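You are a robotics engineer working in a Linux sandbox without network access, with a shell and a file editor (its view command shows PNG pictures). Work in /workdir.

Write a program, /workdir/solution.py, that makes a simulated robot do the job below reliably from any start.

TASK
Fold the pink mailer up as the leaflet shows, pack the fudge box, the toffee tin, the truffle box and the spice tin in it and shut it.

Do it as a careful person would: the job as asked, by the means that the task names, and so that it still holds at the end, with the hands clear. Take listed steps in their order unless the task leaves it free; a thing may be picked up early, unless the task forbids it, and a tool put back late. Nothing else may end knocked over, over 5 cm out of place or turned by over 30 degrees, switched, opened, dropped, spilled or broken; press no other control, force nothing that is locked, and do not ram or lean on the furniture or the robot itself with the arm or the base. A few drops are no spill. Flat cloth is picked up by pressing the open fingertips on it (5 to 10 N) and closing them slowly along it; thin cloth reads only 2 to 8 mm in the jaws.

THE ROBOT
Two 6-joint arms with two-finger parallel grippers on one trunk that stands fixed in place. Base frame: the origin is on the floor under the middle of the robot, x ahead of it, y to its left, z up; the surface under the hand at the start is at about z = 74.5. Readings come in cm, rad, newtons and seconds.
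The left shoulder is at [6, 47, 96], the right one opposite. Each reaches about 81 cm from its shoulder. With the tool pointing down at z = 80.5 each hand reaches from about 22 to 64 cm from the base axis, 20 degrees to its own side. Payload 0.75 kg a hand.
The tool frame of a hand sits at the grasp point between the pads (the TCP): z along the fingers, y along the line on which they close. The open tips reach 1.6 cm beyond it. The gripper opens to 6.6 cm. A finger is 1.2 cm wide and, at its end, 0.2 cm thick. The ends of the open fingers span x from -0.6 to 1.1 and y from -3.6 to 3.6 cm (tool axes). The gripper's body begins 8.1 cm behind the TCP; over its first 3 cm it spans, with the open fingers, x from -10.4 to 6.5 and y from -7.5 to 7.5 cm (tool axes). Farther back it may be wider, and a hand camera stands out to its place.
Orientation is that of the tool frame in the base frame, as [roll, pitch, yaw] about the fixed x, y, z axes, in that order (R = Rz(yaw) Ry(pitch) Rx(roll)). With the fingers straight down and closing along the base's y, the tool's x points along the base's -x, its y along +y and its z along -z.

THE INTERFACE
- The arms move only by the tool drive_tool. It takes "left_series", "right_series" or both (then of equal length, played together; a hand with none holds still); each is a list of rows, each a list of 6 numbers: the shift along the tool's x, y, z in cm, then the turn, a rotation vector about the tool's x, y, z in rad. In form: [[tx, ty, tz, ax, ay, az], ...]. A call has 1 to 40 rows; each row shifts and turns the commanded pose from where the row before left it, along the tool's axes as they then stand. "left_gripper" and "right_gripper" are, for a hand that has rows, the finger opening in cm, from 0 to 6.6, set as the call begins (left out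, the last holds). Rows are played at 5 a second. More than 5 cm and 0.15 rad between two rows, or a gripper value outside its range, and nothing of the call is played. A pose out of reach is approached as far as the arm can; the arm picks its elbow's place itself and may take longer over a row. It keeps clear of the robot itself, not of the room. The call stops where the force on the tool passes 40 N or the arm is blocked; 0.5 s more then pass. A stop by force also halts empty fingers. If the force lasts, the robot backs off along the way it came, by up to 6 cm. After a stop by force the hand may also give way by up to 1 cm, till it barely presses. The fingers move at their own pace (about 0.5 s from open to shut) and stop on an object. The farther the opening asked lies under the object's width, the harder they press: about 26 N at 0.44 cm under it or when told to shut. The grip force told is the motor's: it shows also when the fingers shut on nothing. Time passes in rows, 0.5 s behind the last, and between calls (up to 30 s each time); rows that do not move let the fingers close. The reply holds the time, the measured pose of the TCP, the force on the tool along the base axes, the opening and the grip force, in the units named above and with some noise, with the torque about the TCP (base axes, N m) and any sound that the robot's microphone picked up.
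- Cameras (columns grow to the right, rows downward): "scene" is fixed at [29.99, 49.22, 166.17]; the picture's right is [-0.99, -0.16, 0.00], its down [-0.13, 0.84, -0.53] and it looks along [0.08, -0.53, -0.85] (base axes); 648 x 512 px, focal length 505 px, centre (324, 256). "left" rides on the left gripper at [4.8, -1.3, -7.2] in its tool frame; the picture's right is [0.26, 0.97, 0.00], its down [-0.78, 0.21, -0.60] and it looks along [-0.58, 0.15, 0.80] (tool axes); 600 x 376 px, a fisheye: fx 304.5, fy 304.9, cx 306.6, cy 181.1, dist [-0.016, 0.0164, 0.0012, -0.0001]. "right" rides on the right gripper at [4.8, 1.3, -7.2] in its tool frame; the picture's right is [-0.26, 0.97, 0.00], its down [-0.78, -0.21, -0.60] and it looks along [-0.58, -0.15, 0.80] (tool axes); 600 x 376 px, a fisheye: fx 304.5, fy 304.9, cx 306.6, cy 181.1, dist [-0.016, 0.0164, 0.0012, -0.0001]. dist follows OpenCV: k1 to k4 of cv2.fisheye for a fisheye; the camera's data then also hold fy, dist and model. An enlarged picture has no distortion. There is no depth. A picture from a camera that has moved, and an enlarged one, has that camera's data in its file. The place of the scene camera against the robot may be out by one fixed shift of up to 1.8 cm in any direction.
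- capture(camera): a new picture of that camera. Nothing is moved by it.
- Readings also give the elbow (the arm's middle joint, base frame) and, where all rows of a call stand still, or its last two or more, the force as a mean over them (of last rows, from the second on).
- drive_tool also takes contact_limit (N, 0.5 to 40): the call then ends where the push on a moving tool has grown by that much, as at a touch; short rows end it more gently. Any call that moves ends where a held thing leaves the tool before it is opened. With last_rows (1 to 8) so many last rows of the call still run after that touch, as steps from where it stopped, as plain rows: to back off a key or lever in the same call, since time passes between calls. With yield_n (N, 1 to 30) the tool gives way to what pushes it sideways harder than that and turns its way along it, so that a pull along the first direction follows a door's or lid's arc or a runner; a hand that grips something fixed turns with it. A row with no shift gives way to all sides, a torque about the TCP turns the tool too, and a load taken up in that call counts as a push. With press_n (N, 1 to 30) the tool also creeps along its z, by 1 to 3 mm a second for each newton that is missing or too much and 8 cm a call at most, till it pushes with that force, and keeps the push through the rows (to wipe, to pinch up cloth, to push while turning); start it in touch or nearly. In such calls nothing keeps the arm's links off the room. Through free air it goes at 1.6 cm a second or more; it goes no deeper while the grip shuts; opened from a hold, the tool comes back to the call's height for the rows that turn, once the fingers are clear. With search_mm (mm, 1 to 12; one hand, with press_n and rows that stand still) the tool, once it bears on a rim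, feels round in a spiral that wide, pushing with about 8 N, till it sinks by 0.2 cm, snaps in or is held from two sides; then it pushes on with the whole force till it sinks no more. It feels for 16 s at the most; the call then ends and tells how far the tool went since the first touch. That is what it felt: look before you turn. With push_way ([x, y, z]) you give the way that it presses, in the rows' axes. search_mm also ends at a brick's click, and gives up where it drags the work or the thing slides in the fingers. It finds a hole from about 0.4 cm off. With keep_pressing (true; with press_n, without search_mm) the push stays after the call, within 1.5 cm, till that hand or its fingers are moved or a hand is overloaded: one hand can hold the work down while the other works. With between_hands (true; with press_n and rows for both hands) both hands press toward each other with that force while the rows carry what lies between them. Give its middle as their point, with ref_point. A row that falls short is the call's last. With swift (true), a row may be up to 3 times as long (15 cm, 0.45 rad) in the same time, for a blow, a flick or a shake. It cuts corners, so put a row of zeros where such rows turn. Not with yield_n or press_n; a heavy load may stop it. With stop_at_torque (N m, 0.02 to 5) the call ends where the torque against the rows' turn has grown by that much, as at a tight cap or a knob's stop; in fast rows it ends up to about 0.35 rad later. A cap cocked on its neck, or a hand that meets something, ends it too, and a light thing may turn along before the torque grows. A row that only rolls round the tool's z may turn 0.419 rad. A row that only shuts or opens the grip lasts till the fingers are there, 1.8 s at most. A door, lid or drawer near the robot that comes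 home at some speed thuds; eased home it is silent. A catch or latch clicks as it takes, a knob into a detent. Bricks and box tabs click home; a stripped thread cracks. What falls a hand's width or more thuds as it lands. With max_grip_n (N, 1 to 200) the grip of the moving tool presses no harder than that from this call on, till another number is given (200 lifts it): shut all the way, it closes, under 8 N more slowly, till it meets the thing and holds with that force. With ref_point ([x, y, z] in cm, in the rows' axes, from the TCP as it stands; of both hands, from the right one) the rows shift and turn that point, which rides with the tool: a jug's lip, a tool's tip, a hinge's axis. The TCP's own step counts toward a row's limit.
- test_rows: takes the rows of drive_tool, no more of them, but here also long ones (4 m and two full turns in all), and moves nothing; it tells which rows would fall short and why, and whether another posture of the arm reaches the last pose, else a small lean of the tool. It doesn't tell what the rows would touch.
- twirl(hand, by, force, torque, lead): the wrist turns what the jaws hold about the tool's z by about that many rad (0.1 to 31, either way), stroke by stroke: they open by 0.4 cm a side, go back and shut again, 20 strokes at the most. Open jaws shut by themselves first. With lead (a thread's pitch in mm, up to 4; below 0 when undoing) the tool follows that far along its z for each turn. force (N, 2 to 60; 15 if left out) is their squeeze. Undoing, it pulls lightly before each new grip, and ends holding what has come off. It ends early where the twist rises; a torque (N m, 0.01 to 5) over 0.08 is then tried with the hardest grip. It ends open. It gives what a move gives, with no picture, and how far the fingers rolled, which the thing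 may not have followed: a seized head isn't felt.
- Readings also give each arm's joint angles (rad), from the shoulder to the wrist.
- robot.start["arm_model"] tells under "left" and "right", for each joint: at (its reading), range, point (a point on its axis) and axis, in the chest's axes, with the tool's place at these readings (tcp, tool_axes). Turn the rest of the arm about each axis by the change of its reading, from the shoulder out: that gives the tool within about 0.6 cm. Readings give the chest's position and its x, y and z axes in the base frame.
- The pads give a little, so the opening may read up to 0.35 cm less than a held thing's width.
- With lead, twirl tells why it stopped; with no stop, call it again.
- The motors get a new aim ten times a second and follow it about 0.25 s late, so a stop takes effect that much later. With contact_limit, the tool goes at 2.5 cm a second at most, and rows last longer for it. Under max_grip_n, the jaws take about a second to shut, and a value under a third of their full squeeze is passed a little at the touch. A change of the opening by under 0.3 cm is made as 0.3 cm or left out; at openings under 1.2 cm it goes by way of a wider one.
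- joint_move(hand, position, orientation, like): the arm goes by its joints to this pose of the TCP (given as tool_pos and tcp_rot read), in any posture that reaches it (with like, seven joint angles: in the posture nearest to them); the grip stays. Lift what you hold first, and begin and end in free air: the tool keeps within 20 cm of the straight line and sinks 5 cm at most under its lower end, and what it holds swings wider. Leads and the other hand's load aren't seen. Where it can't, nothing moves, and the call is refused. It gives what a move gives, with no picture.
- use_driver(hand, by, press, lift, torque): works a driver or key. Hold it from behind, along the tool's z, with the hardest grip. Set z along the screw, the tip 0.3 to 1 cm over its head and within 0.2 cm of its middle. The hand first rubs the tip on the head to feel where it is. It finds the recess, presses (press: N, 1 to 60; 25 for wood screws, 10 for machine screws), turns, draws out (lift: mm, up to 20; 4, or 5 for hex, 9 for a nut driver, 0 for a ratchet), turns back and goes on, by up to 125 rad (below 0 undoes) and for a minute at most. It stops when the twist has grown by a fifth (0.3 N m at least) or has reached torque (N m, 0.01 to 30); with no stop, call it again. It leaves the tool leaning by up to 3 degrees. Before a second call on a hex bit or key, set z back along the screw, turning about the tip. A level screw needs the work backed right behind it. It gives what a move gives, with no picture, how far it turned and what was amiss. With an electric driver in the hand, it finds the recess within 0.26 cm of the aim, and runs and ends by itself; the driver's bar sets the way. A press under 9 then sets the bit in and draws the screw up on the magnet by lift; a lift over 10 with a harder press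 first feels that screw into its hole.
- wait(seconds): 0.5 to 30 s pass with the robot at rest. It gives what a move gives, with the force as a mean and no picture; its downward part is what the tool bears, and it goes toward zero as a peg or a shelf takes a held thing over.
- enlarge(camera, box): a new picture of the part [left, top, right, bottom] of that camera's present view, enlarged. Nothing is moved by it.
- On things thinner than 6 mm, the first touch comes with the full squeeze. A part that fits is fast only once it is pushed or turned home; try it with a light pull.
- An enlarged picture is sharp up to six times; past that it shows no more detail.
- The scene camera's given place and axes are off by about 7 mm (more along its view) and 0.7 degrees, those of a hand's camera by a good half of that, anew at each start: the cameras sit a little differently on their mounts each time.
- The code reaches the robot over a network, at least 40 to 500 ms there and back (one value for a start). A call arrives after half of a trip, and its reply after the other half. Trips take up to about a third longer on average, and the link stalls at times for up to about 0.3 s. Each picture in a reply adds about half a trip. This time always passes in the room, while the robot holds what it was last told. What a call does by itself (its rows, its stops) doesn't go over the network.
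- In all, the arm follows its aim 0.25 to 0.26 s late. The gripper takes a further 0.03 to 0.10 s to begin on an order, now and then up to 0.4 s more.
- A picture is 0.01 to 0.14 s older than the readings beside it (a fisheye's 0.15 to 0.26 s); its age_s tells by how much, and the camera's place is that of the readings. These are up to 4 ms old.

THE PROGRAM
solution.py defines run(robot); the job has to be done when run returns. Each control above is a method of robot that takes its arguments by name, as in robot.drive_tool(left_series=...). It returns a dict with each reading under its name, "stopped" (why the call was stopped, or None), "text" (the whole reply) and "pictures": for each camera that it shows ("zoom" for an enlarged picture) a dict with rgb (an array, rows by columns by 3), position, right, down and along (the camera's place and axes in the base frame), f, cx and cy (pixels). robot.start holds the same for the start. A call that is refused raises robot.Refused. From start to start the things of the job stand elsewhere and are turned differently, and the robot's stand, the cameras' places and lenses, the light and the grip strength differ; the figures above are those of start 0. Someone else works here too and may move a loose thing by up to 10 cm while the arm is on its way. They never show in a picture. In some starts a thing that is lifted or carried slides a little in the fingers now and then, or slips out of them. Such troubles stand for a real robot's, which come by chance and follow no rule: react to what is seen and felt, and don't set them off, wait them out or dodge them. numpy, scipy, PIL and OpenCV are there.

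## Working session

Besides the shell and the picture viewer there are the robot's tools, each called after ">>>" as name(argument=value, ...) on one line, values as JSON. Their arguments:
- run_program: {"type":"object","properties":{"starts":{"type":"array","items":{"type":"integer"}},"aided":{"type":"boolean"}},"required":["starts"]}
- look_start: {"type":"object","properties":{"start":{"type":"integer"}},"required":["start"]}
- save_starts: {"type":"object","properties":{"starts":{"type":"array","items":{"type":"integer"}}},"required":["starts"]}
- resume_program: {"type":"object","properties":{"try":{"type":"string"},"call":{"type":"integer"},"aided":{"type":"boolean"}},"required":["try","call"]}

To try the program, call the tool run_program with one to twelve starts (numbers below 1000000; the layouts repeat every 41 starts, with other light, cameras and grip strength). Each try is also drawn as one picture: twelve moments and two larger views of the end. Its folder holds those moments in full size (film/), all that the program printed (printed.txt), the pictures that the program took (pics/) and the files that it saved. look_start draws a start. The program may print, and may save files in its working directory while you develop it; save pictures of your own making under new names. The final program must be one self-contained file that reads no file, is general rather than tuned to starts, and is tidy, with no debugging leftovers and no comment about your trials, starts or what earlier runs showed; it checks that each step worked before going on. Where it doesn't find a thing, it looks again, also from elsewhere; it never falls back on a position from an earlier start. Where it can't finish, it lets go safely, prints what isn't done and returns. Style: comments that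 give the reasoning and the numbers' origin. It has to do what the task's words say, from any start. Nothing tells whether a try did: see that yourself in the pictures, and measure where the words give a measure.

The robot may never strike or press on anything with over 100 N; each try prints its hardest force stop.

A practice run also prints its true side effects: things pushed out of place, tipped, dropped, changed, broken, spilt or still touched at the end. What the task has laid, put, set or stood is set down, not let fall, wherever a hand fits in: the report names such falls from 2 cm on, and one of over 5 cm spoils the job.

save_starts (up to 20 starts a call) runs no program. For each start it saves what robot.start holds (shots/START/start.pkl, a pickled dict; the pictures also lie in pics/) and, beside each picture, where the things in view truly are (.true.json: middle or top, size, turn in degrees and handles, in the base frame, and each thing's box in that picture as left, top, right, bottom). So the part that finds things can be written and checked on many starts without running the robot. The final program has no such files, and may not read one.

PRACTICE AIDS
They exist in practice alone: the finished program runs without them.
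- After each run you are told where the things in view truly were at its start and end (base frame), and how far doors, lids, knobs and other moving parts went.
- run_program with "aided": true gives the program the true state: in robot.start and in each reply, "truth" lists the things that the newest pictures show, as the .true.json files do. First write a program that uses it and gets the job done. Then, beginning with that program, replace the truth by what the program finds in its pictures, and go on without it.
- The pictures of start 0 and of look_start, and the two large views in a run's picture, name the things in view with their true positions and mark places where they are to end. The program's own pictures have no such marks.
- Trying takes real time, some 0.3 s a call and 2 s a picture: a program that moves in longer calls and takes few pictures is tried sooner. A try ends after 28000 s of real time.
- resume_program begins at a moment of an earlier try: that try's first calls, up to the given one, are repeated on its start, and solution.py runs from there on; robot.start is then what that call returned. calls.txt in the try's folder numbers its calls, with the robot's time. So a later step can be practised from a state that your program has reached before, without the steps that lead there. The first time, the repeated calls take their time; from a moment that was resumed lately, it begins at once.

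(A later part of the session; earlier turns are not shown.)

```bash
cd /workdir; ls; ls dev dev/states | head -80; cat dev/job.py
```

```text
dev
pics
runs
shots
solution.py
start0
tools
dev:
__pycache__
arm.py
cal33.pkl
cal35.pkl
grip.pkl
job.py
lib.py
model.py
motion.py
ops.py
plan.py
probe.pkl
states
stiff.pkl

dev/states:
10.9_57.57_-6.31.pkl
100.1_37.19_-1.78.pkl
100.1_37.2_-2.14.pkl
100.1_37.2_-2.15.pkl
100.1_37.2_-4.55.pkl
100.1_37.2_-4.56.pkl
100.1_37.2_-4.62.pkl
100.2_37.2_-2.13.pkl
100.2_37.2_-4.58.pkl
100.3_37.2_-4.62.pkl
100.4_37.21_-4.62.pkl
100.5_37.16_-27.12.pkl
100.7_54.12_-10.41.pkl
101.0_37.2_-1.78.pkl
101.1_37.21_-2.22.pkl
101.1_37.21_-2.26.pkl
101.1_37.21_-4.57.pkl
101.1_37.21_-4.62.pkl
101.1_37.22_-4.55.pkl
101.1_37.22_-4.59.pkl
101.2_37.22_-2.27.pkl
101.2_37.22_-4.62.pkl
101.3_37.22_-4.62.pkl
102.0_53.97_-10.41.pkl
102.2_37.24_-18.77.pkl
102.6_26.94_-4.6.pkl
102.6_26.96_-4.55.pkl
102.6_26.96_-4.57.pkl
102.6_26.96_-4.63.pkl
102.8_26.93_-4.63.pkl
103.0_27.03_-4.63.pkl
103.7_53.91_-10.41.pkl
104.1_27.05_-4.63.pkl
104.1_27.06_-4.57.pkl
104.1_27.09_-4.55.pkl
104.2_27.07_-4.61.pkl
104.4_26.87_-4.64.pkl
104.4_36.93_-18.73.pkl
104.5_26.14_-2.29.pkl
104.5_26.3_-2.29.pkl
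104.5_26.3_-2.3.pkl
104.5_27.17_-4.63.pkl
104.9_26.54_-1.78.pkl
105.1_54.01_-10.43.pkl
105.3_27.85_-2.3.pkl
105.3_36.91_-18.73.pkl
105.5_26.43_-2.3.pkl
105.8_27.01_-4.6.pkl
105.8_27.02_-4.56.pkl
105.8_27.0_-4.63.pkl
105.9_27.03_-4.64.pkl
106.0_26.29_-2.3.pkl
106.0_26.3_-2.3.pkl
106.0_26.4_-2.3.pkl
106.1_26.83_-4.66.pkl
106.2_27.18_-4.66.pkl
106.2_28.15_-2.3.pkl
106.3_54.0_-10.43.pkl
106.4_26.51_-1.78.pkl
106.8_26.36_-2.3.pkl
107.0_26.95_-4.67.pkl
107.0_38.3_-18.74.pkl
107.2_27.09_-4.64.pkl
from arm import *
def leans(s,tilts,azs,rolls): return np.array([lean(s,t,a,r) for r in rolls for t in tilts for a in azs])
def scoop(out,tilt,along,flip):
    """open hand whose outer finger stands lowest; out is the level direction to that finger"""
    out=unit(out); e=np.cross(Z,out); return rot(out,-along)@rot(e,tilt)@np.c_[-flip*np.cross(out,Z),flip*out,-Z]
BOX=np.array([[np.min(PANELS[n][3],0),np.max(PANELS[n][3],0)] for n in NAMES])
def card_gap(P,ang):
    """distance of points (mailer frame) from the nearest panel"""
    F=frames(ang); d=np.full(P.shape[:-1],99.)
    for n,(lo,hi) in zip(NAMES,BOX):
        R,t=F[n]; q=(P-t)@R; e=np.maximum(np.maximum(lo-q[...,:2],q[...,:2]-hi),0)
        if n[1:]=='WG': e[...,0]=np.maximum(e[...,0],.7*(np.abs(q[...,1])-q[...,0]+2.5))
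        d=np.minimum(d,np.sqrt((e**2).sum(-1)+(q[...,2]-T/2)**2)-T/2)
    return d
def ball_gap(A,ra,B,rb):
    """A: (n, a, 3) against B: (b, 3)"""
    c=B.mean(0); A=(A-c).astype(np.float32); B=(B-c).astype(np.float32)
    d=np.sqrt(np.maximum((A**2).sum(-1)[...,None]+(B**2).sum(-1)-2*A@B.T,0)); return ((d-rb).min(-1)-ra).min(-1)
def point(n,ang,P): R,t=frames(ang)[n]; return R@np.array(P,float)+t
class Job(Dev):
    held=None; split=[]
    def rate(s,h,P,Rs,ts,g,angs,bare=4.,sink=0):
        """P (n,k,3) tip points, Rs (n,k,3,3), ts (n,k,3); returns the room (cm) of each of the n ways, and its balls"""
        a=s.A[h]; R=s.M@Rs; Q=a.ik(s.O+P@s.M.T-np.einsum('nkij,nkj->nki',R,ts),R); n,k=Q.shape[:2]
        m=np.minimum(np.minimum(Q-LOW,HIGH-Q).min((1,2)),Q[...,2].min(1)-BEND-.15)
        if k>1: m=np.where(np.abs(np.diff(Q,axis=1)).max((1,2))<1.2,m,-1)
        B,r=arm_balls(a.s,Q.reshape(-1,6),g); B=B.reshape(n,k,len(r),3)+a.dp
        own=np.r_[hand_balls(a.s,g)[:,:3],np.full((6,3),99)]; near=(np.linalg.norm(own-ts[:,:,None],axis=3)<bare)*9.
        L=(B-s.O)@s.M
        card=np.min([(card_gap(L[:,min(i,k-1)],{**s.ang,**ang})-r+near[:,min(i,k-1)]).min(1) for i,ang in enumerate(angs)],0)
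        fixed=(np.minimum(B[...,2]-74.5+(np.abs(own[:,2])<6)*9,np.hypot(np.maximum(B[...,0]-18.3,0),np.maximum(B[...,2]-81.4-sink,0)))-r).min((1,2))
        return np.c_[card+.8,fixed+.3,12*m],B.reshape(n,-1,3),np.tile(r,k)
    def plan(s,h,P,Rs,ts,g,angs,spots=None,bare=4.,cost=0,also=[],sink=0):
        """the way of holding the working hand, and the other hand's place, that leave the most room"""
        Rs=np.asarray(Rs); Rs=Rs if Rs.ndim==4 else Rs[:,None]; n,k=len(Rs),np.shape(P)[-2]; o=OTHER[h]; b=s.A[o]
        P,Rs,ts=np.broadcast_to(P,(n,k,3)),np.broadcast_to(Rs,(n,k,3,3)),np.broadcast_to(ts,(n,k,3))
        parts,B,r=s.rate(h,P,Rs,ts,g,angs,bare,sink); room=parts.min(1); cost=np.broadcast_to(cost,n); soft=lambda d:-np.exp(-d/1.2)
        if spots is None: i=np.argmax(soft(parts).sum(1)-cost); print('  plan',i,parts[i]); return i,None
        H=[(p,t,az,ro) for p in spots for t,az in [(0,90)]+[(t,az) for t in(13,25,33,40) for az in range(10,200,30)] for ro in(0,-45,45,-90,90)]
        Hp=np.array([x[0] for x in H],float); HR=np.array([lean(b.s,*x[1:]) for x in H])
        hp,HB,hr=s.rate(o,Hp[:,None],HR[:,None],np.broadcast_to(tip(),(len(H),1,3)),0,list(angs)+also,2.2,2)
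        hs=soft(hp).sum(1)-np.array([x[1] for x in H])*.002-np.repeat(np.arange(len(spots)),len(H)//len(spots))*.06
        if s.held and s.held[0]==o:
            hs+=.25*((np.abs(Hp-s.held[1]).max(1)<1e-6)&(np.abs(HR-s.held[2]).max((1,2))<1e-6))
        keep=np.flatnonzero(hp.min(1)>0); best=(-1e9,)
        for i in np.argsort(cost-soft(parts).sum(1))[:8]:
            d=ball_gap(HB[keep],hr,B[i],r)-.7; score=soft(parts[i]).sum()-cost[i]+hs[keep]+soft(d); j=score.argmax()
            if score[j]>best[0]: best=(score[j],i,keep[j],d[j])
        _,i,j,d=best; print('  plan',i,parts[i],'hold',H[j],hp[j],f'{d:.1f}')
        return i,(Hp[j],HR[j])
    def clear(s,h):
        """the hand goes up and to its own side"""
        a=s.A[h]
        if s.held and s.held[0]==h: s.rise(h); s.held=None
        s.travel(h,(np.array([33,a.s*27,92.]),DOWN))
    def hold(s,h,spot,F=25):
        if s.held and s.held[0]==h and np.allclose(s.held[1],spot[0]) and np.allclose(s.held[2],spot[1]): return
        if s.held: s.rise(s.held[0]); s.held=None
        a,o=s.A[h],s.A[OTHER[h]]; q=a.ik(*s.at(spot[0]+1.5*Z,spot[1],tip()))
        if s.gaps(h,q,0,cKDTree([[0,0,0]]))[0]<s.gaps(h,q,0,cKDTree([[0,0,0]]),False)[0]-.01 or o.pose()[0][1]*o.s<8: s.clear(o.name)
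        s.press({h:spot},F); s.held=(h,*spot)
    def follow(s,h,P,Rs,t,step=1.5,grip=None,**kw):
        k=len(P); Rs=np.broadcast_to(Rs,(k,3,3)); t=np.broadcast_to(t,(k,3))
        return s.stroke(h,[s.at(p,R,x) for p,R,x in zip(P,Rs,t)],step,grip,**kw)
    def lift(s,h,edges,out,span,spots,angs,height):
        """raises a flat panel by its edge"""
        a=s.A[h]; out=np.array(out,float); G=6.6
        ways=[(np.array(E,float),al,f,tl,y) for E in edges for f in(1,-1) for al in(-10,10,-16,16) for tl,y in((13,10),)]
        Rs=np.array([rot(Z,y*np.sign(al))@scoop(out,tl,al,f) for _,al,f,tl,y in ways])
        corner=lambda i,g:tip(ways[i][2],g)-.5*np.sign(Rs[i][2,0])*X
        P=np.array([[E+out*.9+Z*3,E+out*.9,E-out*1.6+Z*height] for E,*_ in ways]); ts=np.array([[corner(i,g) for g in(G,G,3.6)] for i in range(len(ways))])
        i,spot=s.plan(h,P,Rs,ts,G,[{},{},angs],spots,cost=[abs(w[1])*.01+(w[3]<13)*.06+(w[4]>12)*.03 for w in ways],bare=7.2,sink=1.3); E,al,f=ways[i][:3]; R=Rs[i]; t=ts[i,0]; print('  lift',ways[i])
        s.hold(OTHER[h],spot); s.edge(h,E,out,span,R,f,height)
    def edge(s,h,E,out,span,R,f,height,N=4.5,shift=1.1,quiet=False):
        a=s.A[h]; corner=lambda g:tip(f,g)-.5*np.sign(np.round(R[2,0],2))*X; t=corner(6.6)
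        s.travel(h,s.at(E+out*.9+Z*3,R,t),6.6); s.follow(h,[E+out*.7+.7*Z],R,t,1); band=(a.qc-a.q)[1]
        tell=lambda tag:s.peek(f'{tag} {a.open}',h,corner(a.open))
        at=lambda q:(lambda p,Q:s.M.T@(p+Q@t))(*a.pose(q)); J=np.array([at(a.q+1e-4*e)-at(a.q) for e in np.eye(6)])*1e4; e=np.eye(6)
        s.play({h:a.qc+np.outer(np.linspace(.25,1,4),e[1])*(s.where(h,t)[2]+.9)/-J[1,2]},raw=True)
        p,Q=a.pose(); q=a.ik(p-s.M@out*shift,Q); s.play({h:np.array([(q+a.q)/2,q])+e[1]*(band+.010)},{h:1.6},raw=True,hold=3,max_grip_n=N)
        lag=a.qc-a.q; lag[1]=band+.007; s.play({h:(a.q+lag)[None]},raw=True,hold=0); tell('in'); lag=a.qc-a.q; lag[1]=-.025
        p,Q=a.pose(); arc=[a.ik(p+s.M@(Z*z-out*(span-np.sqrt(span**2-z*z))),Q) for z in np.linspace(0,height,int(height/.35)+1)]
        Q=np.array([a.q+lag+e[1]*.015]+[q+lag for q in arc])
        for q in np.split(Q,s.split): s.play({h:q},raw=True,hold=0); tell('up')
        p,Q=a.pose(); s.play({h:a.line([(p+s.M@(out*1.5+Z*1.5),Q)],1)},{h:6.6},max_grip_n=200,hold=0)
        if not quiet: tell('off')
    def peek(s,tag,h,t,w=70):
        a=s.A[h]; c=s.robot.start.get('pictures',{}).get(h) or pickle.load(open('/workdir/shots/5/start.pkl','rb'))['pictures'][h]
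        c=dict(c,position=np.array([4.8,-1.3*a.s,-7.2]),right=[.26*a.s,.97,0],down=[-.78,.21*a.s,-.6],along=[-.58,.15*a.s,.8]); x,y=project(c,t)[0]
        s.truth=s.robot.enlarge(camera=h,box=[int(max(0,x-1.4*w)),int(max(0,y-w)),int(min(600,x+1.4*w)),int(min(376,y+w))]).get('truth'); O,M=s.O,s.M; s.absorb(); s.O,s.M=O,M; seen={short(t['name']) for t in s.truth or []}
        print(tag,((a.q-a.qc)*1e3).astype(int),s.where(h,t),a.F.round(),' '.join(f"{k}={v:.{s.digits}f}{'' if k in seen else '?'}" for k,v in s.ang.items() if abs(v)>10**-s.digits*1.5))
    def raise_lid(b,h):
        a=b.A[h]; s=a.s; n='LR'[s<0]+'WG'; g=2.4; spots=[(0,-3*s,.3),(3,-3*s,.3),(3,-7*s,.3),(-3.5,-7*s,.3)]
        b.lift(h,[(17.6,13.05*s,0)],(0,s,0),4.9,[(17.6,-s*v,.3) for v in(-3,0,3,6)]+[(14,-3*s,.3)],{n:40},3.2)
        B=(15,30,45,60); W=lambda x:point(n,{'BW':x,n:45},(18,10.3*s,.15))
        P=np.array([(18,15.5*s,3),(18,14.6*s,.4),(18,11.6*s,.35),W(0)]+[W(x) for x in B]); t=np.array([tip(s,g)]*3+[tip()]*5)
        angs=[{},{},{n:20},{n:45}]+[{'BW':x,n:45} for x in B]
        Rs=np.array([[rot(Y,-x)@lean(s,45,90,0)@rot(Y,y) for x in(0,0,0,0)+B] for y in(0,-10,10)])
        i,spot=b.plan(h,P,Rs,t,g,angs,spots,bare=6,cost=[0,.2,.2]); R=Rs[i]
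        b.hold(OTHER[h],spot); b.travel(h,b.at(P[0],R[0],t[0]),g)
        b.follow(h,P[1:4],R[1:4],t[1:4],.8); b.peek('under',h,tip())
        b.play({h:a.qd[None]},{h:0}); b.peek(f'pinch {a.open}',h,tip())
        b.follow(h,P[4:],R[4:],t[4:],1.5); b.peek('up',h,tip())
        b.follow(h,P[[6,5]],R[[6,5]],t[4],1.5); b.play({h:a.qd[None]},{h:4}); p,Q=a.pose(); b.stroke(h,[(p-6*Q[:,2],Q)],2); b.look('off',P=(12,0,4),rad=9)
    def sweep_lid(b,h):
        a=b.A[h]; s=a.s; t=tip(s,6.6); lid=b.ang['LID']; B=(8,20,35,55,75,90,103)
        L=lambda x,l,w,v=6.2:point('LID',{'BW':x,'LID':l},(22.5,v*s,w))
        P=np.array([(23,11*s,3.5),(23,10*s,.45),(22.7,6.6*s,.45)]+[L(x,lid+min(x,9),-1.1) for x in B]); angs=[{}]*3+[{'BW':x,'LID':lid+min(x,14)} for x in B]
        Rs=np.array([[rot(Z,s*y)@rot(Y,-min(k*x+lid*(x>0),top))@lean(s,min(45+x,62),90,0) for x in(0,0,0)+B] for y in(0,10,20) for k,top in((.6,58),(.5,45))])
        i,spot=b.plan(h,P,Rs,t,6.6,angs,[b.held[1],(-3.5,-7*s,.3),(3,-12*s,.3),(2,-17.5*s,.3)],bare=7,cost=np.arange(6)*.05); R=Rs[i]
        b.hold(OTHER[h],spot); b.travel(h,b.at(P[0],R[0],t),6.6); b.follow(h,P[1:3],R[1],t,.9); b.look('under',h,t,P=(14,0,2),rad=6)
        b.follow(h,P[3:],R[3:],t,2.5); b.look('up',h,t,P=(6,0,4),rad=6)
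        b.follow(h,[L(75,lid,-1.5),L(45,lid,-3),L(45,lid,-3,18)],R[[-3,-4,-4]],t,2.5); b.look('off',P=(7,0,3),rad=4)
    def settle(b,goal):
        if b.held: b.rise(b.held[0]); b.held=None
        for h in SIDES: b.clear(h)
        spots={h:(np.array([1,17.5*s,.3]),b.M.T@DOWN) for h,s in SIDES.items()}; b.press(spots,10); t=tip(); Q={}
        w=turn_vec(b.M.T)[2]; d=goal-b.O; k=int(max(np.linalg.norm(d)/.8,abs(w)/.04))+2
        for h,a in b.A.items():
            p,R=a.pose(); Q[h]=np.array([loaded(a.s,a.ik(b.O+f*d+spin(2,f*w)@(p-b.O),spin(2,f*w)@R)[None],-10*Z+3*unit(d),t)[0] for f in np.linspace(0,1,k)])
        b.play(Q); b.rise(*SIDES); b.look('settled',P=(7,0,3),rad=6)
    def front_wall(b,h):
        a=b.A[h]; s=a.s; n='LR'[s<0]+'FE'; g=5; spots=[(1,-3*s,.3),(3,-3*s,.3),(3,-7*s,.3),(-3.5,-7*s,.3)]
        if b.ang[n]<15: b.lift(h,[(-8.3,14.23*s,0)],(0,s,0),5.23,spots,{n:40},3.2)
        B=(15,30,46); W=lambda x:point(n,{'FW':x,n:47},(-8.6,11.5*s,.15))
        P=np.array([(-8.6,18.5*s,2.5),(-8.6,17.6*s,.55),(-8.6,12.6*s,.55),W(0)]+[W(x) for x in B]); t=np.array([tip(s,g)]*3+[tip()]*4)
        angs=[{},{},{n:20},{n:45}]+[{'FW':x,n:45} for x in B]
        ys=(0,-10,10,-20,20,-30,30); Rs=np.array([[rot(Y,x)@lean(s,43,90,0)@rot(Y,y)@rot(Z,f) for x in(0,0,0,0)+B] for f in(0,) for y in ys])
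        i,spot=b.plan(h,P,Rs,t,g,angs,[b.held[1]]+spots,bare=6,cost=np.abs(ys)*.01); R=Rs[i]
        b.hold(OTHER[h],spot); b.travel(h,b.at(P[0],R[0],t[0]),g)
        b.follow(h,P[1:3],R[1:3],t[1:3],1.); b.peek('under',h,t[0])
        b.follow(h,P[3:4],R[3:4],t[3:4],.7,grip=0); b.peek(f'pinch {a.open}',h,tip())
        b.follow(h,P[4:],R[4:],t[4:],1.); b.peek('up',h,tip())
        b.follow(h,P[[5]],R[[5]],t[4],1.5); b.play({h:a.qd[None]},{h:3}); p,Q=a.pose(); b.stroke(h,[(p-6*Q[:,2],Q)],2); b.look('off',P=(-8,8*s,2),rad=6)
    def over_front(b,h,top=147):
        a=b.A[h]; s=a.s; fw=b.ang['FW']; assert fw>10; g=6.6; v=4.5*s
        edge=lambda x:point('FW',{'FW':x},(-11.48,v,0)); d=min(1.7,edge(fw)[2]-.4); low=lambda x:edge(x)+d*np.array([.22,0,-.97])+.25*X
        K=[x for x in(fw,)+tuple(range(25,140,12))+(top,) if x==fw or x>fw+5]
        P=[low(fw)+[-1.3,0,2],low(fw)-1.2*X]+[low(x) if x<77 else point('FW',{'FW':x},(-9.9,v,0)) for x in K]
        angs=[{},{}]+[{'FW':x} for x in K]
        ways=[(f,al,tl) for f in(1,-1) for al in(0,-10,10,-20,20,-30,30) for tl in(13,7)]
        Rs=np.array([[scoop(-X,tl,al,f)]*len(P) for f,al,tl in ways]); ts=np.array([[tip(f,g)]*len(P) for f,al,tl in ways])
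        i,spot=b.plan(h,np.array(P),Rs,ts,g,angs,[(3,-3*s,.3),(3,-7*s,.3)],bare=7.2,cost=[.1*(w[2]<10) for w in ways]); R=Rs[i,0]; t=ts[i,0]; print(ways[i])
        b.hold(OTHER[h],spot); b.travel(h,b.at(P[0],R,t),g)
        for j in range(1,len(P),3):
            b.follow(h,P[j:j+3],R,t,1.,hold=0); b.peek(angs[j:j+3][-1],h,t)
        b.follow(h,[point('FW',{'FW':x},(-9.9,v,-.8)) for x in(120,95,70)]+[(-9.5,v,8)],R,t,2); b.peek('off',h,t); b.robot.wait(seconds=3); b.look('later',P=(-6,0,3),rad=5)
```

```bash
cd /workdir; cat solution.py
```

```text
import sys; sys.path.insert(0,'/workdir/dev')
from job import *
def run(robot):
    b=Job(robot); b.ang.update(BW=39,LID=11,LWG=18,FW=14,LFE=25); b.truth=None; b.absorb()
    b.over_front('left')
```

```bash
cd /workdir; cat dev/arm.py
```

```text
from model import *
import re
from scipy.spatial import cKDTree
SIDES={'left':1,'right':-1}; OTHER={'left':'right','right':'left'}
def turn_vec(R): return Rot.from_matrix(R).as_rotvec()
def lean(s,tilt,az=90,roll=0): return rot(Z,s*(90-az))@rot(X,-s*tilt)@DOWN@rot(Z,s*roll)
def tip(side=0,g=0): return np.array([.25,side*(g/2+.06),1.6])
UPPER,BEND,FORE,HAND=30.585,.196,30.,19.98
LOW=np.array([-3.05,-1.82,.03,-3.05,.12,-3.05]); HIGH=np.array([3.05,1.22,3.11,3.05,2.2,3.05])
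def spin(k,a):
    R=np.zeros(np.shape(a)+(3,3)); i,j=(k+1)%3,(k+2)%3
    R[...,k,k]=1; R[...,i,i]=R[...,j,j]=np.cos(a); R[...,j,i]=np.sin(a); R[...,i,j]=-np.sin(a); return R
def shoulder(s): return np.array([6.,47*s,96.])
def fk(s,q,joints=False):
    q=np.asarray(q); A=spin(2,q[...,0]); F=A@spin(1,q[...,1]+q[...,2])
    e=shoulder(s)+UPPER*(A@spin(1,q[...,1]+BEND))[...,2]; w=e+FORE*F[...,2]
    R=F@spin(2,q[...,3])@spin(1,q[...,4])@spin(2,q[...,5]); p=w+HAND*R[...,2]
    return (p,R,e,w) if joints else (p,R)
def ik(s,p,R):
    d=p-HAND*R[...,2]-shoulder(s); r=np.hypot(d[...,0],d[...,1]); a=np.arctan2(d[...,1],d[...,0])
    c=(r**2+d[...,2]**2-UPPER**2-FORE**2)/(2*UPPER*FORE); e=np.arccos(np.clip(c,-1,1))
    b=np.arctan2(r,d[...,2])-np.arctan2(FORE*np.sin(e),UPPER+FORE*np.cos(e))
    W=np.swapaxes(spin(2,a)@spin(1,b+e),-1,-2)@R
    return np.stack([a,b-BEND,e+BEND,np.arctan2(W[...,1,2],W[...,0,2]),np.arccos(np.clip(W[...,2,2],-1,1)),np.arctan2(W[...,2,1],-W[...,2,0])],-1)
def margin(q):
    """least distance (rad) of a joint path to a limit, the straight wrist or the stretched elbow"""
    q=np.atleast_2d(q); m=min((q-LOW).min(),(HIGH-q).min(),q[:,2].min()-BEND-.15)
    return m if len(q)<2 or np.abs(np.diff(q,axis=0)).max()<2 else -1
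def hand_balls(s,g):
    B=[]
    for sg in(1,-1):
        for d,xs,y,r in((1.2,(.2,),.35,.45),(2.4,(-.45,.6),.7,.55),(3.6,(-.9,.8),1.0,.7),(5,(-1.4,1.0),1.35,.9),(6.8,(-2,0,1.6),1.7,1.05),(8.3,(-1,1),1.7,1.1)):
            B+=[(x,sg*(g/2+y),1.6-d,r) for x in xs]
    B+=[(x,y,-8.7,1.6) for x in(-.8,.8) for y in np.linspace(-6.4,6.4,7)]
    B+=[(-9.3,y,-11.3,2.3) for y in(-.8,.8)]+[(-7.6,0,-12.7,2.5),(-4.5,0,-12.2,1.6),(5.3,-1.3*s,-8,1.5),(3.3,-s,-9,1.2),(0,0,-12,3.3),(0,0,-16,3.3),(0,0,-20,3.6)]
    return np.array(B)
def arm_balls(s,q,g):
    p,R,e,w=fk(s,np.atleast_2d(q),True); B=hand_balls(s,g); f=np.linspace(.15,1,6)[:,None]
    return np.concatenate([p[:,None]+B[:,:3]@np.swapaxes(R,1,2),w[:,None]+f*(e-w)[:,None]],1),np.r_[B[:,3],np.full(6,4.)]
def panel_grid(step=.7):
    G={}
    for n in NAMES:
        poly=np.array(PANELS[n][3]); lo,hi=poly.min(0),poly.max(0)
        g=np.stack(np.meshgrid(*[np.linspace(a+.02,b-.02,int((b-a)/step)+2) for a,b in zip(lo,hi)]),-1).reshape(-1,2); g=np.r_[g[inside(poly,g)],poly]
        G[n]=np.c_[g,np.full(len(g),T/2)]
    return G
GRID=panel_grid()
def cloud(angs,skip=()):
    return np.vstack([GRID[n]@R.T+t for a in angs for n,(R,t) in frames(a).items() if n not in skip])
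def between(a,b,step,turn):
    (p0,R0),(p,R)=a,b; w=turn_vec(R0.T@R); k=int(max(np.linalg.norm(p-p0)/step,np.linalg.norm(w)/turn)+1-1e-6) or 1
    return [(p0+(p-p0)*j/k,R0@Rot.from_rotvec(w*j/k).as_matrix()) for j in range(1,k+1)]
class Arm:
    def __init__(s,name,r):
        s.name=name; s.s=SIDES[name]
        s.lo=np.array([-3.5,-8,-13,-4.5,-2,-4])*1e-3; s.hi=np.array([3.5,30,4,4.5,8,4])*1e-3
        s.read(r); s.sync(); s.dp=np.zeros(3); s.dR=np.eye(3); s.g=s.open
    def read(s,r):
        s.q=ik(s.s,np.array(r[s.name+'_tool_pos']),Rot.from_euler('xyz',r[s.name+'_tcp_rot']).as_matrix()); s.open=r[s.name+'_opening']
        s.F=np.array(r.get(s.name+'_mean force',r[s.name+'_wrist_force']))
    def sync(s): s.qc=s.q.copy(); s.qd=s.q.copy()
    def pose(s,q=None):
        p,R=fk(s.s,s.q if q is None else q); return p+s.dp,R@s.dR
    def ik(s,p,R): return ik(s.s,p-s.dp,R@s.dR.T)
    def line(s,poses,step=3.,start=None):
        last=s.pose(s.qd) if start is None else start; L=[]
        for pose,st in zip(poses,np.broadcast_to(step,len(poses))): L+=between(last,pose,st,.11); last=pose
        return s.ik(np.array([x[0] for x in L]),np.array([x[1] for x in L]))
STIFF=np.array([160,200,200,50,150,8.])
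def loaded(s,Q,F,t):
    """aims at which the tool point t, held at the postures Q, pushes with the forces F"""
    at=lambda q:(lambda p,R:p+R@t)(*fk(s,q))
    J=(at(Q[:,None]+1e-5*np.eye(6))-at(Q)[:,None])*1e3
    return Q+(J*np.broadcast_to(F,(len(Q),3))[:,None]).sum(2)/STIFF
class Rig:
    def __init__(s,robot):
        s.robot=robot; s.r=robot.start; s.A={h:Arm(h,s.r) for h in SIDES}
        s.scene=robot.start['pictures'].get('scene') or s.cap('scene'); s.truth=robot.start.get("truth"); s.ang={n:0 for n in NAMES[1:]}; s.rng=np.random.default_rng(0)
        s.tree=None
    cap=Bot.cap; zoom=Bot.zoom
    def play(s,paths,grip={},hold=1,learn=False,raw=False,**kw):
        """paths: hand -> joint angles, one row each"""
        n=max(len(q) for q in paths.values())+hold; plan={}; runs={}
        for h,Q in paths.items():
            a=s.A[h]
            if margin(np.r_[[a.qd],Q])<-.07 or (Q[:,2]<BEND+.01).any(): raise RuntimeError(f'{h} cannot reach {Q.min(0)} {Q.max(0)}')
            q=a.qd; o=a.qc-q; L=[]; run=np.zeros(6)
            for q2 in list(Q)+[Q[-1]]*(n-len(Q)):
                d=q2-q; o=np.clip(o+12*d,-a.hi,-a.lo); run=np.where(run*d>=0,run+d,d); q=q2; L.append((q,q if raw else q+o))
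            plan[h]=L; runs[h]=run
        seq={h:[] for h in paths}; prev={h:fk(s.A[h].s,s.A[h].qc) for h in paths}
        for i in range(n):
            tgt={h:fk(s.A[h].s,plan[h][i][1]) for h in paths}
            k=max(len(between(prev[h],tgt[h],4.9,.148)) for h in paths)
            for h in paths:
                (p0,R0),(p,R)=prev[h],tgt[h]; w=turn_vec(R0.T@R)
                for j in range(1,k+1):
                    pj,Rj=p0+(p-p0)*j/k,R0@Rot.from_rotvec(w*j/k).as_matrix(); pp,Rp=prev[h]
                    seq[h].append(([float(x) for x in np.r_[Rp.T@(pj-pp),turn_vec(Rp.T@Rj)]],plan[h][i])); prev[h]=(pj,Rj)
        N=len(seq[h])
        for a0 in range(0,N,40):
            args=dict(kw)
            for h in paths:
                args[h+'_series']=[x[0] for x in seq[h][a0:a0+40]]
                if h in grip: args[h+'_gripper']=s.A[h].g=grip[h]
            s.r=s.robot.drive_tool(**args)
            for a in s.A.values(): a.read(s.r)
            extra=[l for l in s.r['text'].split('\n') if not re.match(r'(stops so far|clock|left_|right_|chest|left joints|right joints)',l)]
            if extra: print('   NOTE',s.r['clock'],extra)
            for h in paths: a=s.A[h]; a.qd,a.qc=np.array(seq[h][min(N,a0+40)-1][1])
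            if s.r['stopped']:
                for a in s.A.values(): a.sync()
                return False
        if raw:
            for h in paths: s.A[h].qd=s.A[h].q.copy()
        if learn:
            for h in paths:
                a=s.A[h]; e=a.q-a.qc; run=runs[h]
                a.lo=np.where(run>.02,a.lo+.5*np.clip(e-a.lo,-.01,.01),a.lo); a.hi=np.where(run<-.02,a.hi+.5*np.clip(e-a.hi,-.01,.01),a.hi); a.hi=np.maximum(a.hi,a.lo); a.qd=a.q.copy()
        return True
    def stroke(s,h,poses,step=1.,grip=None,**kw):
        return s.play({h:s.A[h].line(poses,step)},{} if grip is None else {h:grip},**kw)
    def gaps(s,h,Q,g,tree,other=True):
        """clearance (cm) at each posture: of the card, the furniture and the other arm"""
        a=s.A[h]; P,r=arm_balls(a.s,Q,g); P=P+a.dp
        d=np.minimum(tree.query(P,distance_upper_bound=12)[0],P[...,2]-74.5)
        d=np.minimum(d,np.hypot(np.maximum(P[...,0]-18.3,0),np.maximum(P[...,2]-81.4,0)))
        if other:
            o=s.A[OTHER[h]]; Po,ro=arm_balls(o.s,o.q,o.g)
            d=np.minimum(d,(np.linalg.norm(P[:,:,None]-Po[0]-o.dp,axis=3)-ro).min(2)-1)
        return (d-r).min(1)
    def joint_line(s,h,qs):
        Q=[]
        for q0,q1 in zip(qs,qs[1:]):
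            f=np.linspace(0,1,41)[:,None]; L=q0+f*(q1-q0); p,R=fk(s.A[h].s,L)
            c=np.max([np.linalg.norm(np.diff(p,axis=0),axis=1)/4.2,np.linalg.norm(turn_vec(np.swapaxes(R[:-1],1,2)@R[1:]),axis=1)/.135,np.full(40,np.abs(q1-q0).max()/40/.2)],0)
            c=np.r_[0,np.cumsum(c)]; Q+=list(q0+np.interp(np.linspace(0,c[-1],int(c[-1])+2)[1:],c,f[:,0])[:,None]*(q1-q0))
        return np.array(Q)
    def route(s,h,goal,g,room=2.5):
        a=s.A[h]; ends=np.array([a.q,goal]); e=s.gaps(h,ends,g,s.tree)-.3; pe,Re=fk(a.s,ends)
        def ok(Q):
            Q=np.r_[(Q+np.r_[[a.q],Q[:-1]])/2,Q]; p=fk(a.s,Q)[0]
            need=np.minimum(room,(e+.15*np.linalg.norm(p[:,None]-pe,axis=2)).min(1)); return (s.gaps(h,Q,g,s.tree)>=need).all()
        C=[s.joint_line(h,ends)]
        if ok(C[0]): return C[0]
        for i in range(300):
            out=[a.ik(p+a.dp-R[:,2]*s.rng.uniform(0,8)+Z*s.rng.uniform(0,8+i/15)+s.rng.normal(size=3)*i/60*[1,1,0],R@a.dR) for p,R in zip(pe,Re)]
            if min(margin(q) for q in out)>0: C.append(s.joint_line(h,[a.q]+[out[:1],out[1:],out][i%3]+[goal]))
        for Q in sorted(C[1:],key=len):
            if ok(Q): return Q
        raise RuntimeError(f'no way for {h}; ends {e}')
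    def travel(s,h,pose,grip=None):
        a=s.A[h]; g=a.g if grip is None else grip; goal=a.ik(*pose)
        if margin(goal)<0: raise RuntimeError(f'{h} goal {goal}')
        return s.play({h:s.route(h,goal,max(g,a.g))},{h:g},learn=True)
SHORT={'left':'L','right':'R','outer wall':'OW','wall top':'WT','inner wall':'IW','front ear':'FE','back ear':'BE','lid wing':'WG','front wall':'FW','back wall':'BW','lid':'LID','tuck flap':'TF'}
def short(n):
    n=n[12:]
    if n in SHORT: return SHORT[n]
    s,_,r=n.partition(' '); return SHORT.get(s,s)+SHORT.get(r,r)
class Dev(Rig):
    digits=0
    """development only: state from the truth"""
    def key(s): return f"/workdir/dev/states/{s.r['clock']}_{s.r['left_tool_pos'][0]}_{s.r['right_tool_pos'][1]}.pkl"
    def __init__(s,robot):
        s.robot=robot; s.r=robot.start
        if s.r['clock']>0:
            val=lambda f:np.array(os.path.basename(f)[:-4].split('_'),float); f=min(os.listdir('/workdir/dev/states'),key=lambda f:np.abs((val(f)-val(s.key()))*[.3,1,1]).sum())
            s.__dict__.update(pickle.load(open('/workdir/dev/states/'+f,'rb'))); s.robot=robot; s.zoom(s.O+2*Z,20); s.absorb()
        else: Rig.__init__(s,robot); s.absorb()
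    def play(s,*a,**k):
        ok=Rig.play(s,*a,**k)
        if 'Mock' not in str(type(s.robot)): pickle.dump({k:v for k,v in s.__dict__.items() if k not in('robot','tree')},open(s.key(),'wb'))
        return ok
    def absorb(s):
        for t in s.truth or []:
            if t['name']=='pink mailer': s.O,s.M=mailer([t]); s.info=f"[{t['centre']} yaw {t['yaw']+90:.0f} tilt {t['tilt']}]"
            elif 'now' in t: s.ang[short(t['name'])]=t['now']
        s.tree=cKDTree(s.O+cloud([s.ang])@s.M.T)
    def at(s,P,R,t): return (s.O+s.M@(np.array(P,float)-R@t),s.M@R)
    def where(s,h,t): p,R=s.A[h].pose(); return s.M.T@(p+R@t-s.O)
    def on(s,n,ang,P): R,t=frames(ang)[n]; return R@np.array(P,float)+t
    def look(s,tag,h=None,t=None,cam='zoom',P=(2,0,6),rad=20,keep=False):
        if cam=='zoom': s.zoom(s.O+s.M@np.array(P,float),rad)
        else: s.cap(cam)
        O,M=s.O,s.M; s.absorb(); seen={short(t['name']) for t in s.truth or []}
        if keep: s.O,s.M=O,M
        print(tag,s.r['clock'],*((s.where(h,t),s.A[h].F.round()) if h else ()),s.info,' '.join(f"{k}={v:.{s.digits}f}{'' if k in seen else '?'}" for k,v in s.ang.items() if abs(v)>10**-s.digits*1.5))
    def press(s,spots,F=16):
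        """spots: hand -> (point on the card in the mailer's frame, tool axes)"""
        t=tip()
        for h,(P,R) in spots.items(): s.travel(h,s.at(np.array(P)+2.5*Z,R,t),grip=0)
        Q={h:s.A[h].line([s.at(P,R,t)],.8) for h,(P,R) in spots.items()}
        s.play({h:np.r_[q,loaded(s.A[h].s,q[-1:],-F*Z*.5,t),loaded(s.A[h].s,q[-1:],-F*Z,t)] for h,q in Q.items()})
        s.play({h:loaded(s.A[h].s,s.A[h].q[None],-F*Z,t) for h in Q},hold=0)
    def rise(s,*hands,by=3):
        s.play({h:s.A[h].ik(s.A[h].pose()[0]+np.outer([0,by/2,by],Z),s.A[h].pose()[1]) for h in hands},hold=0)
```

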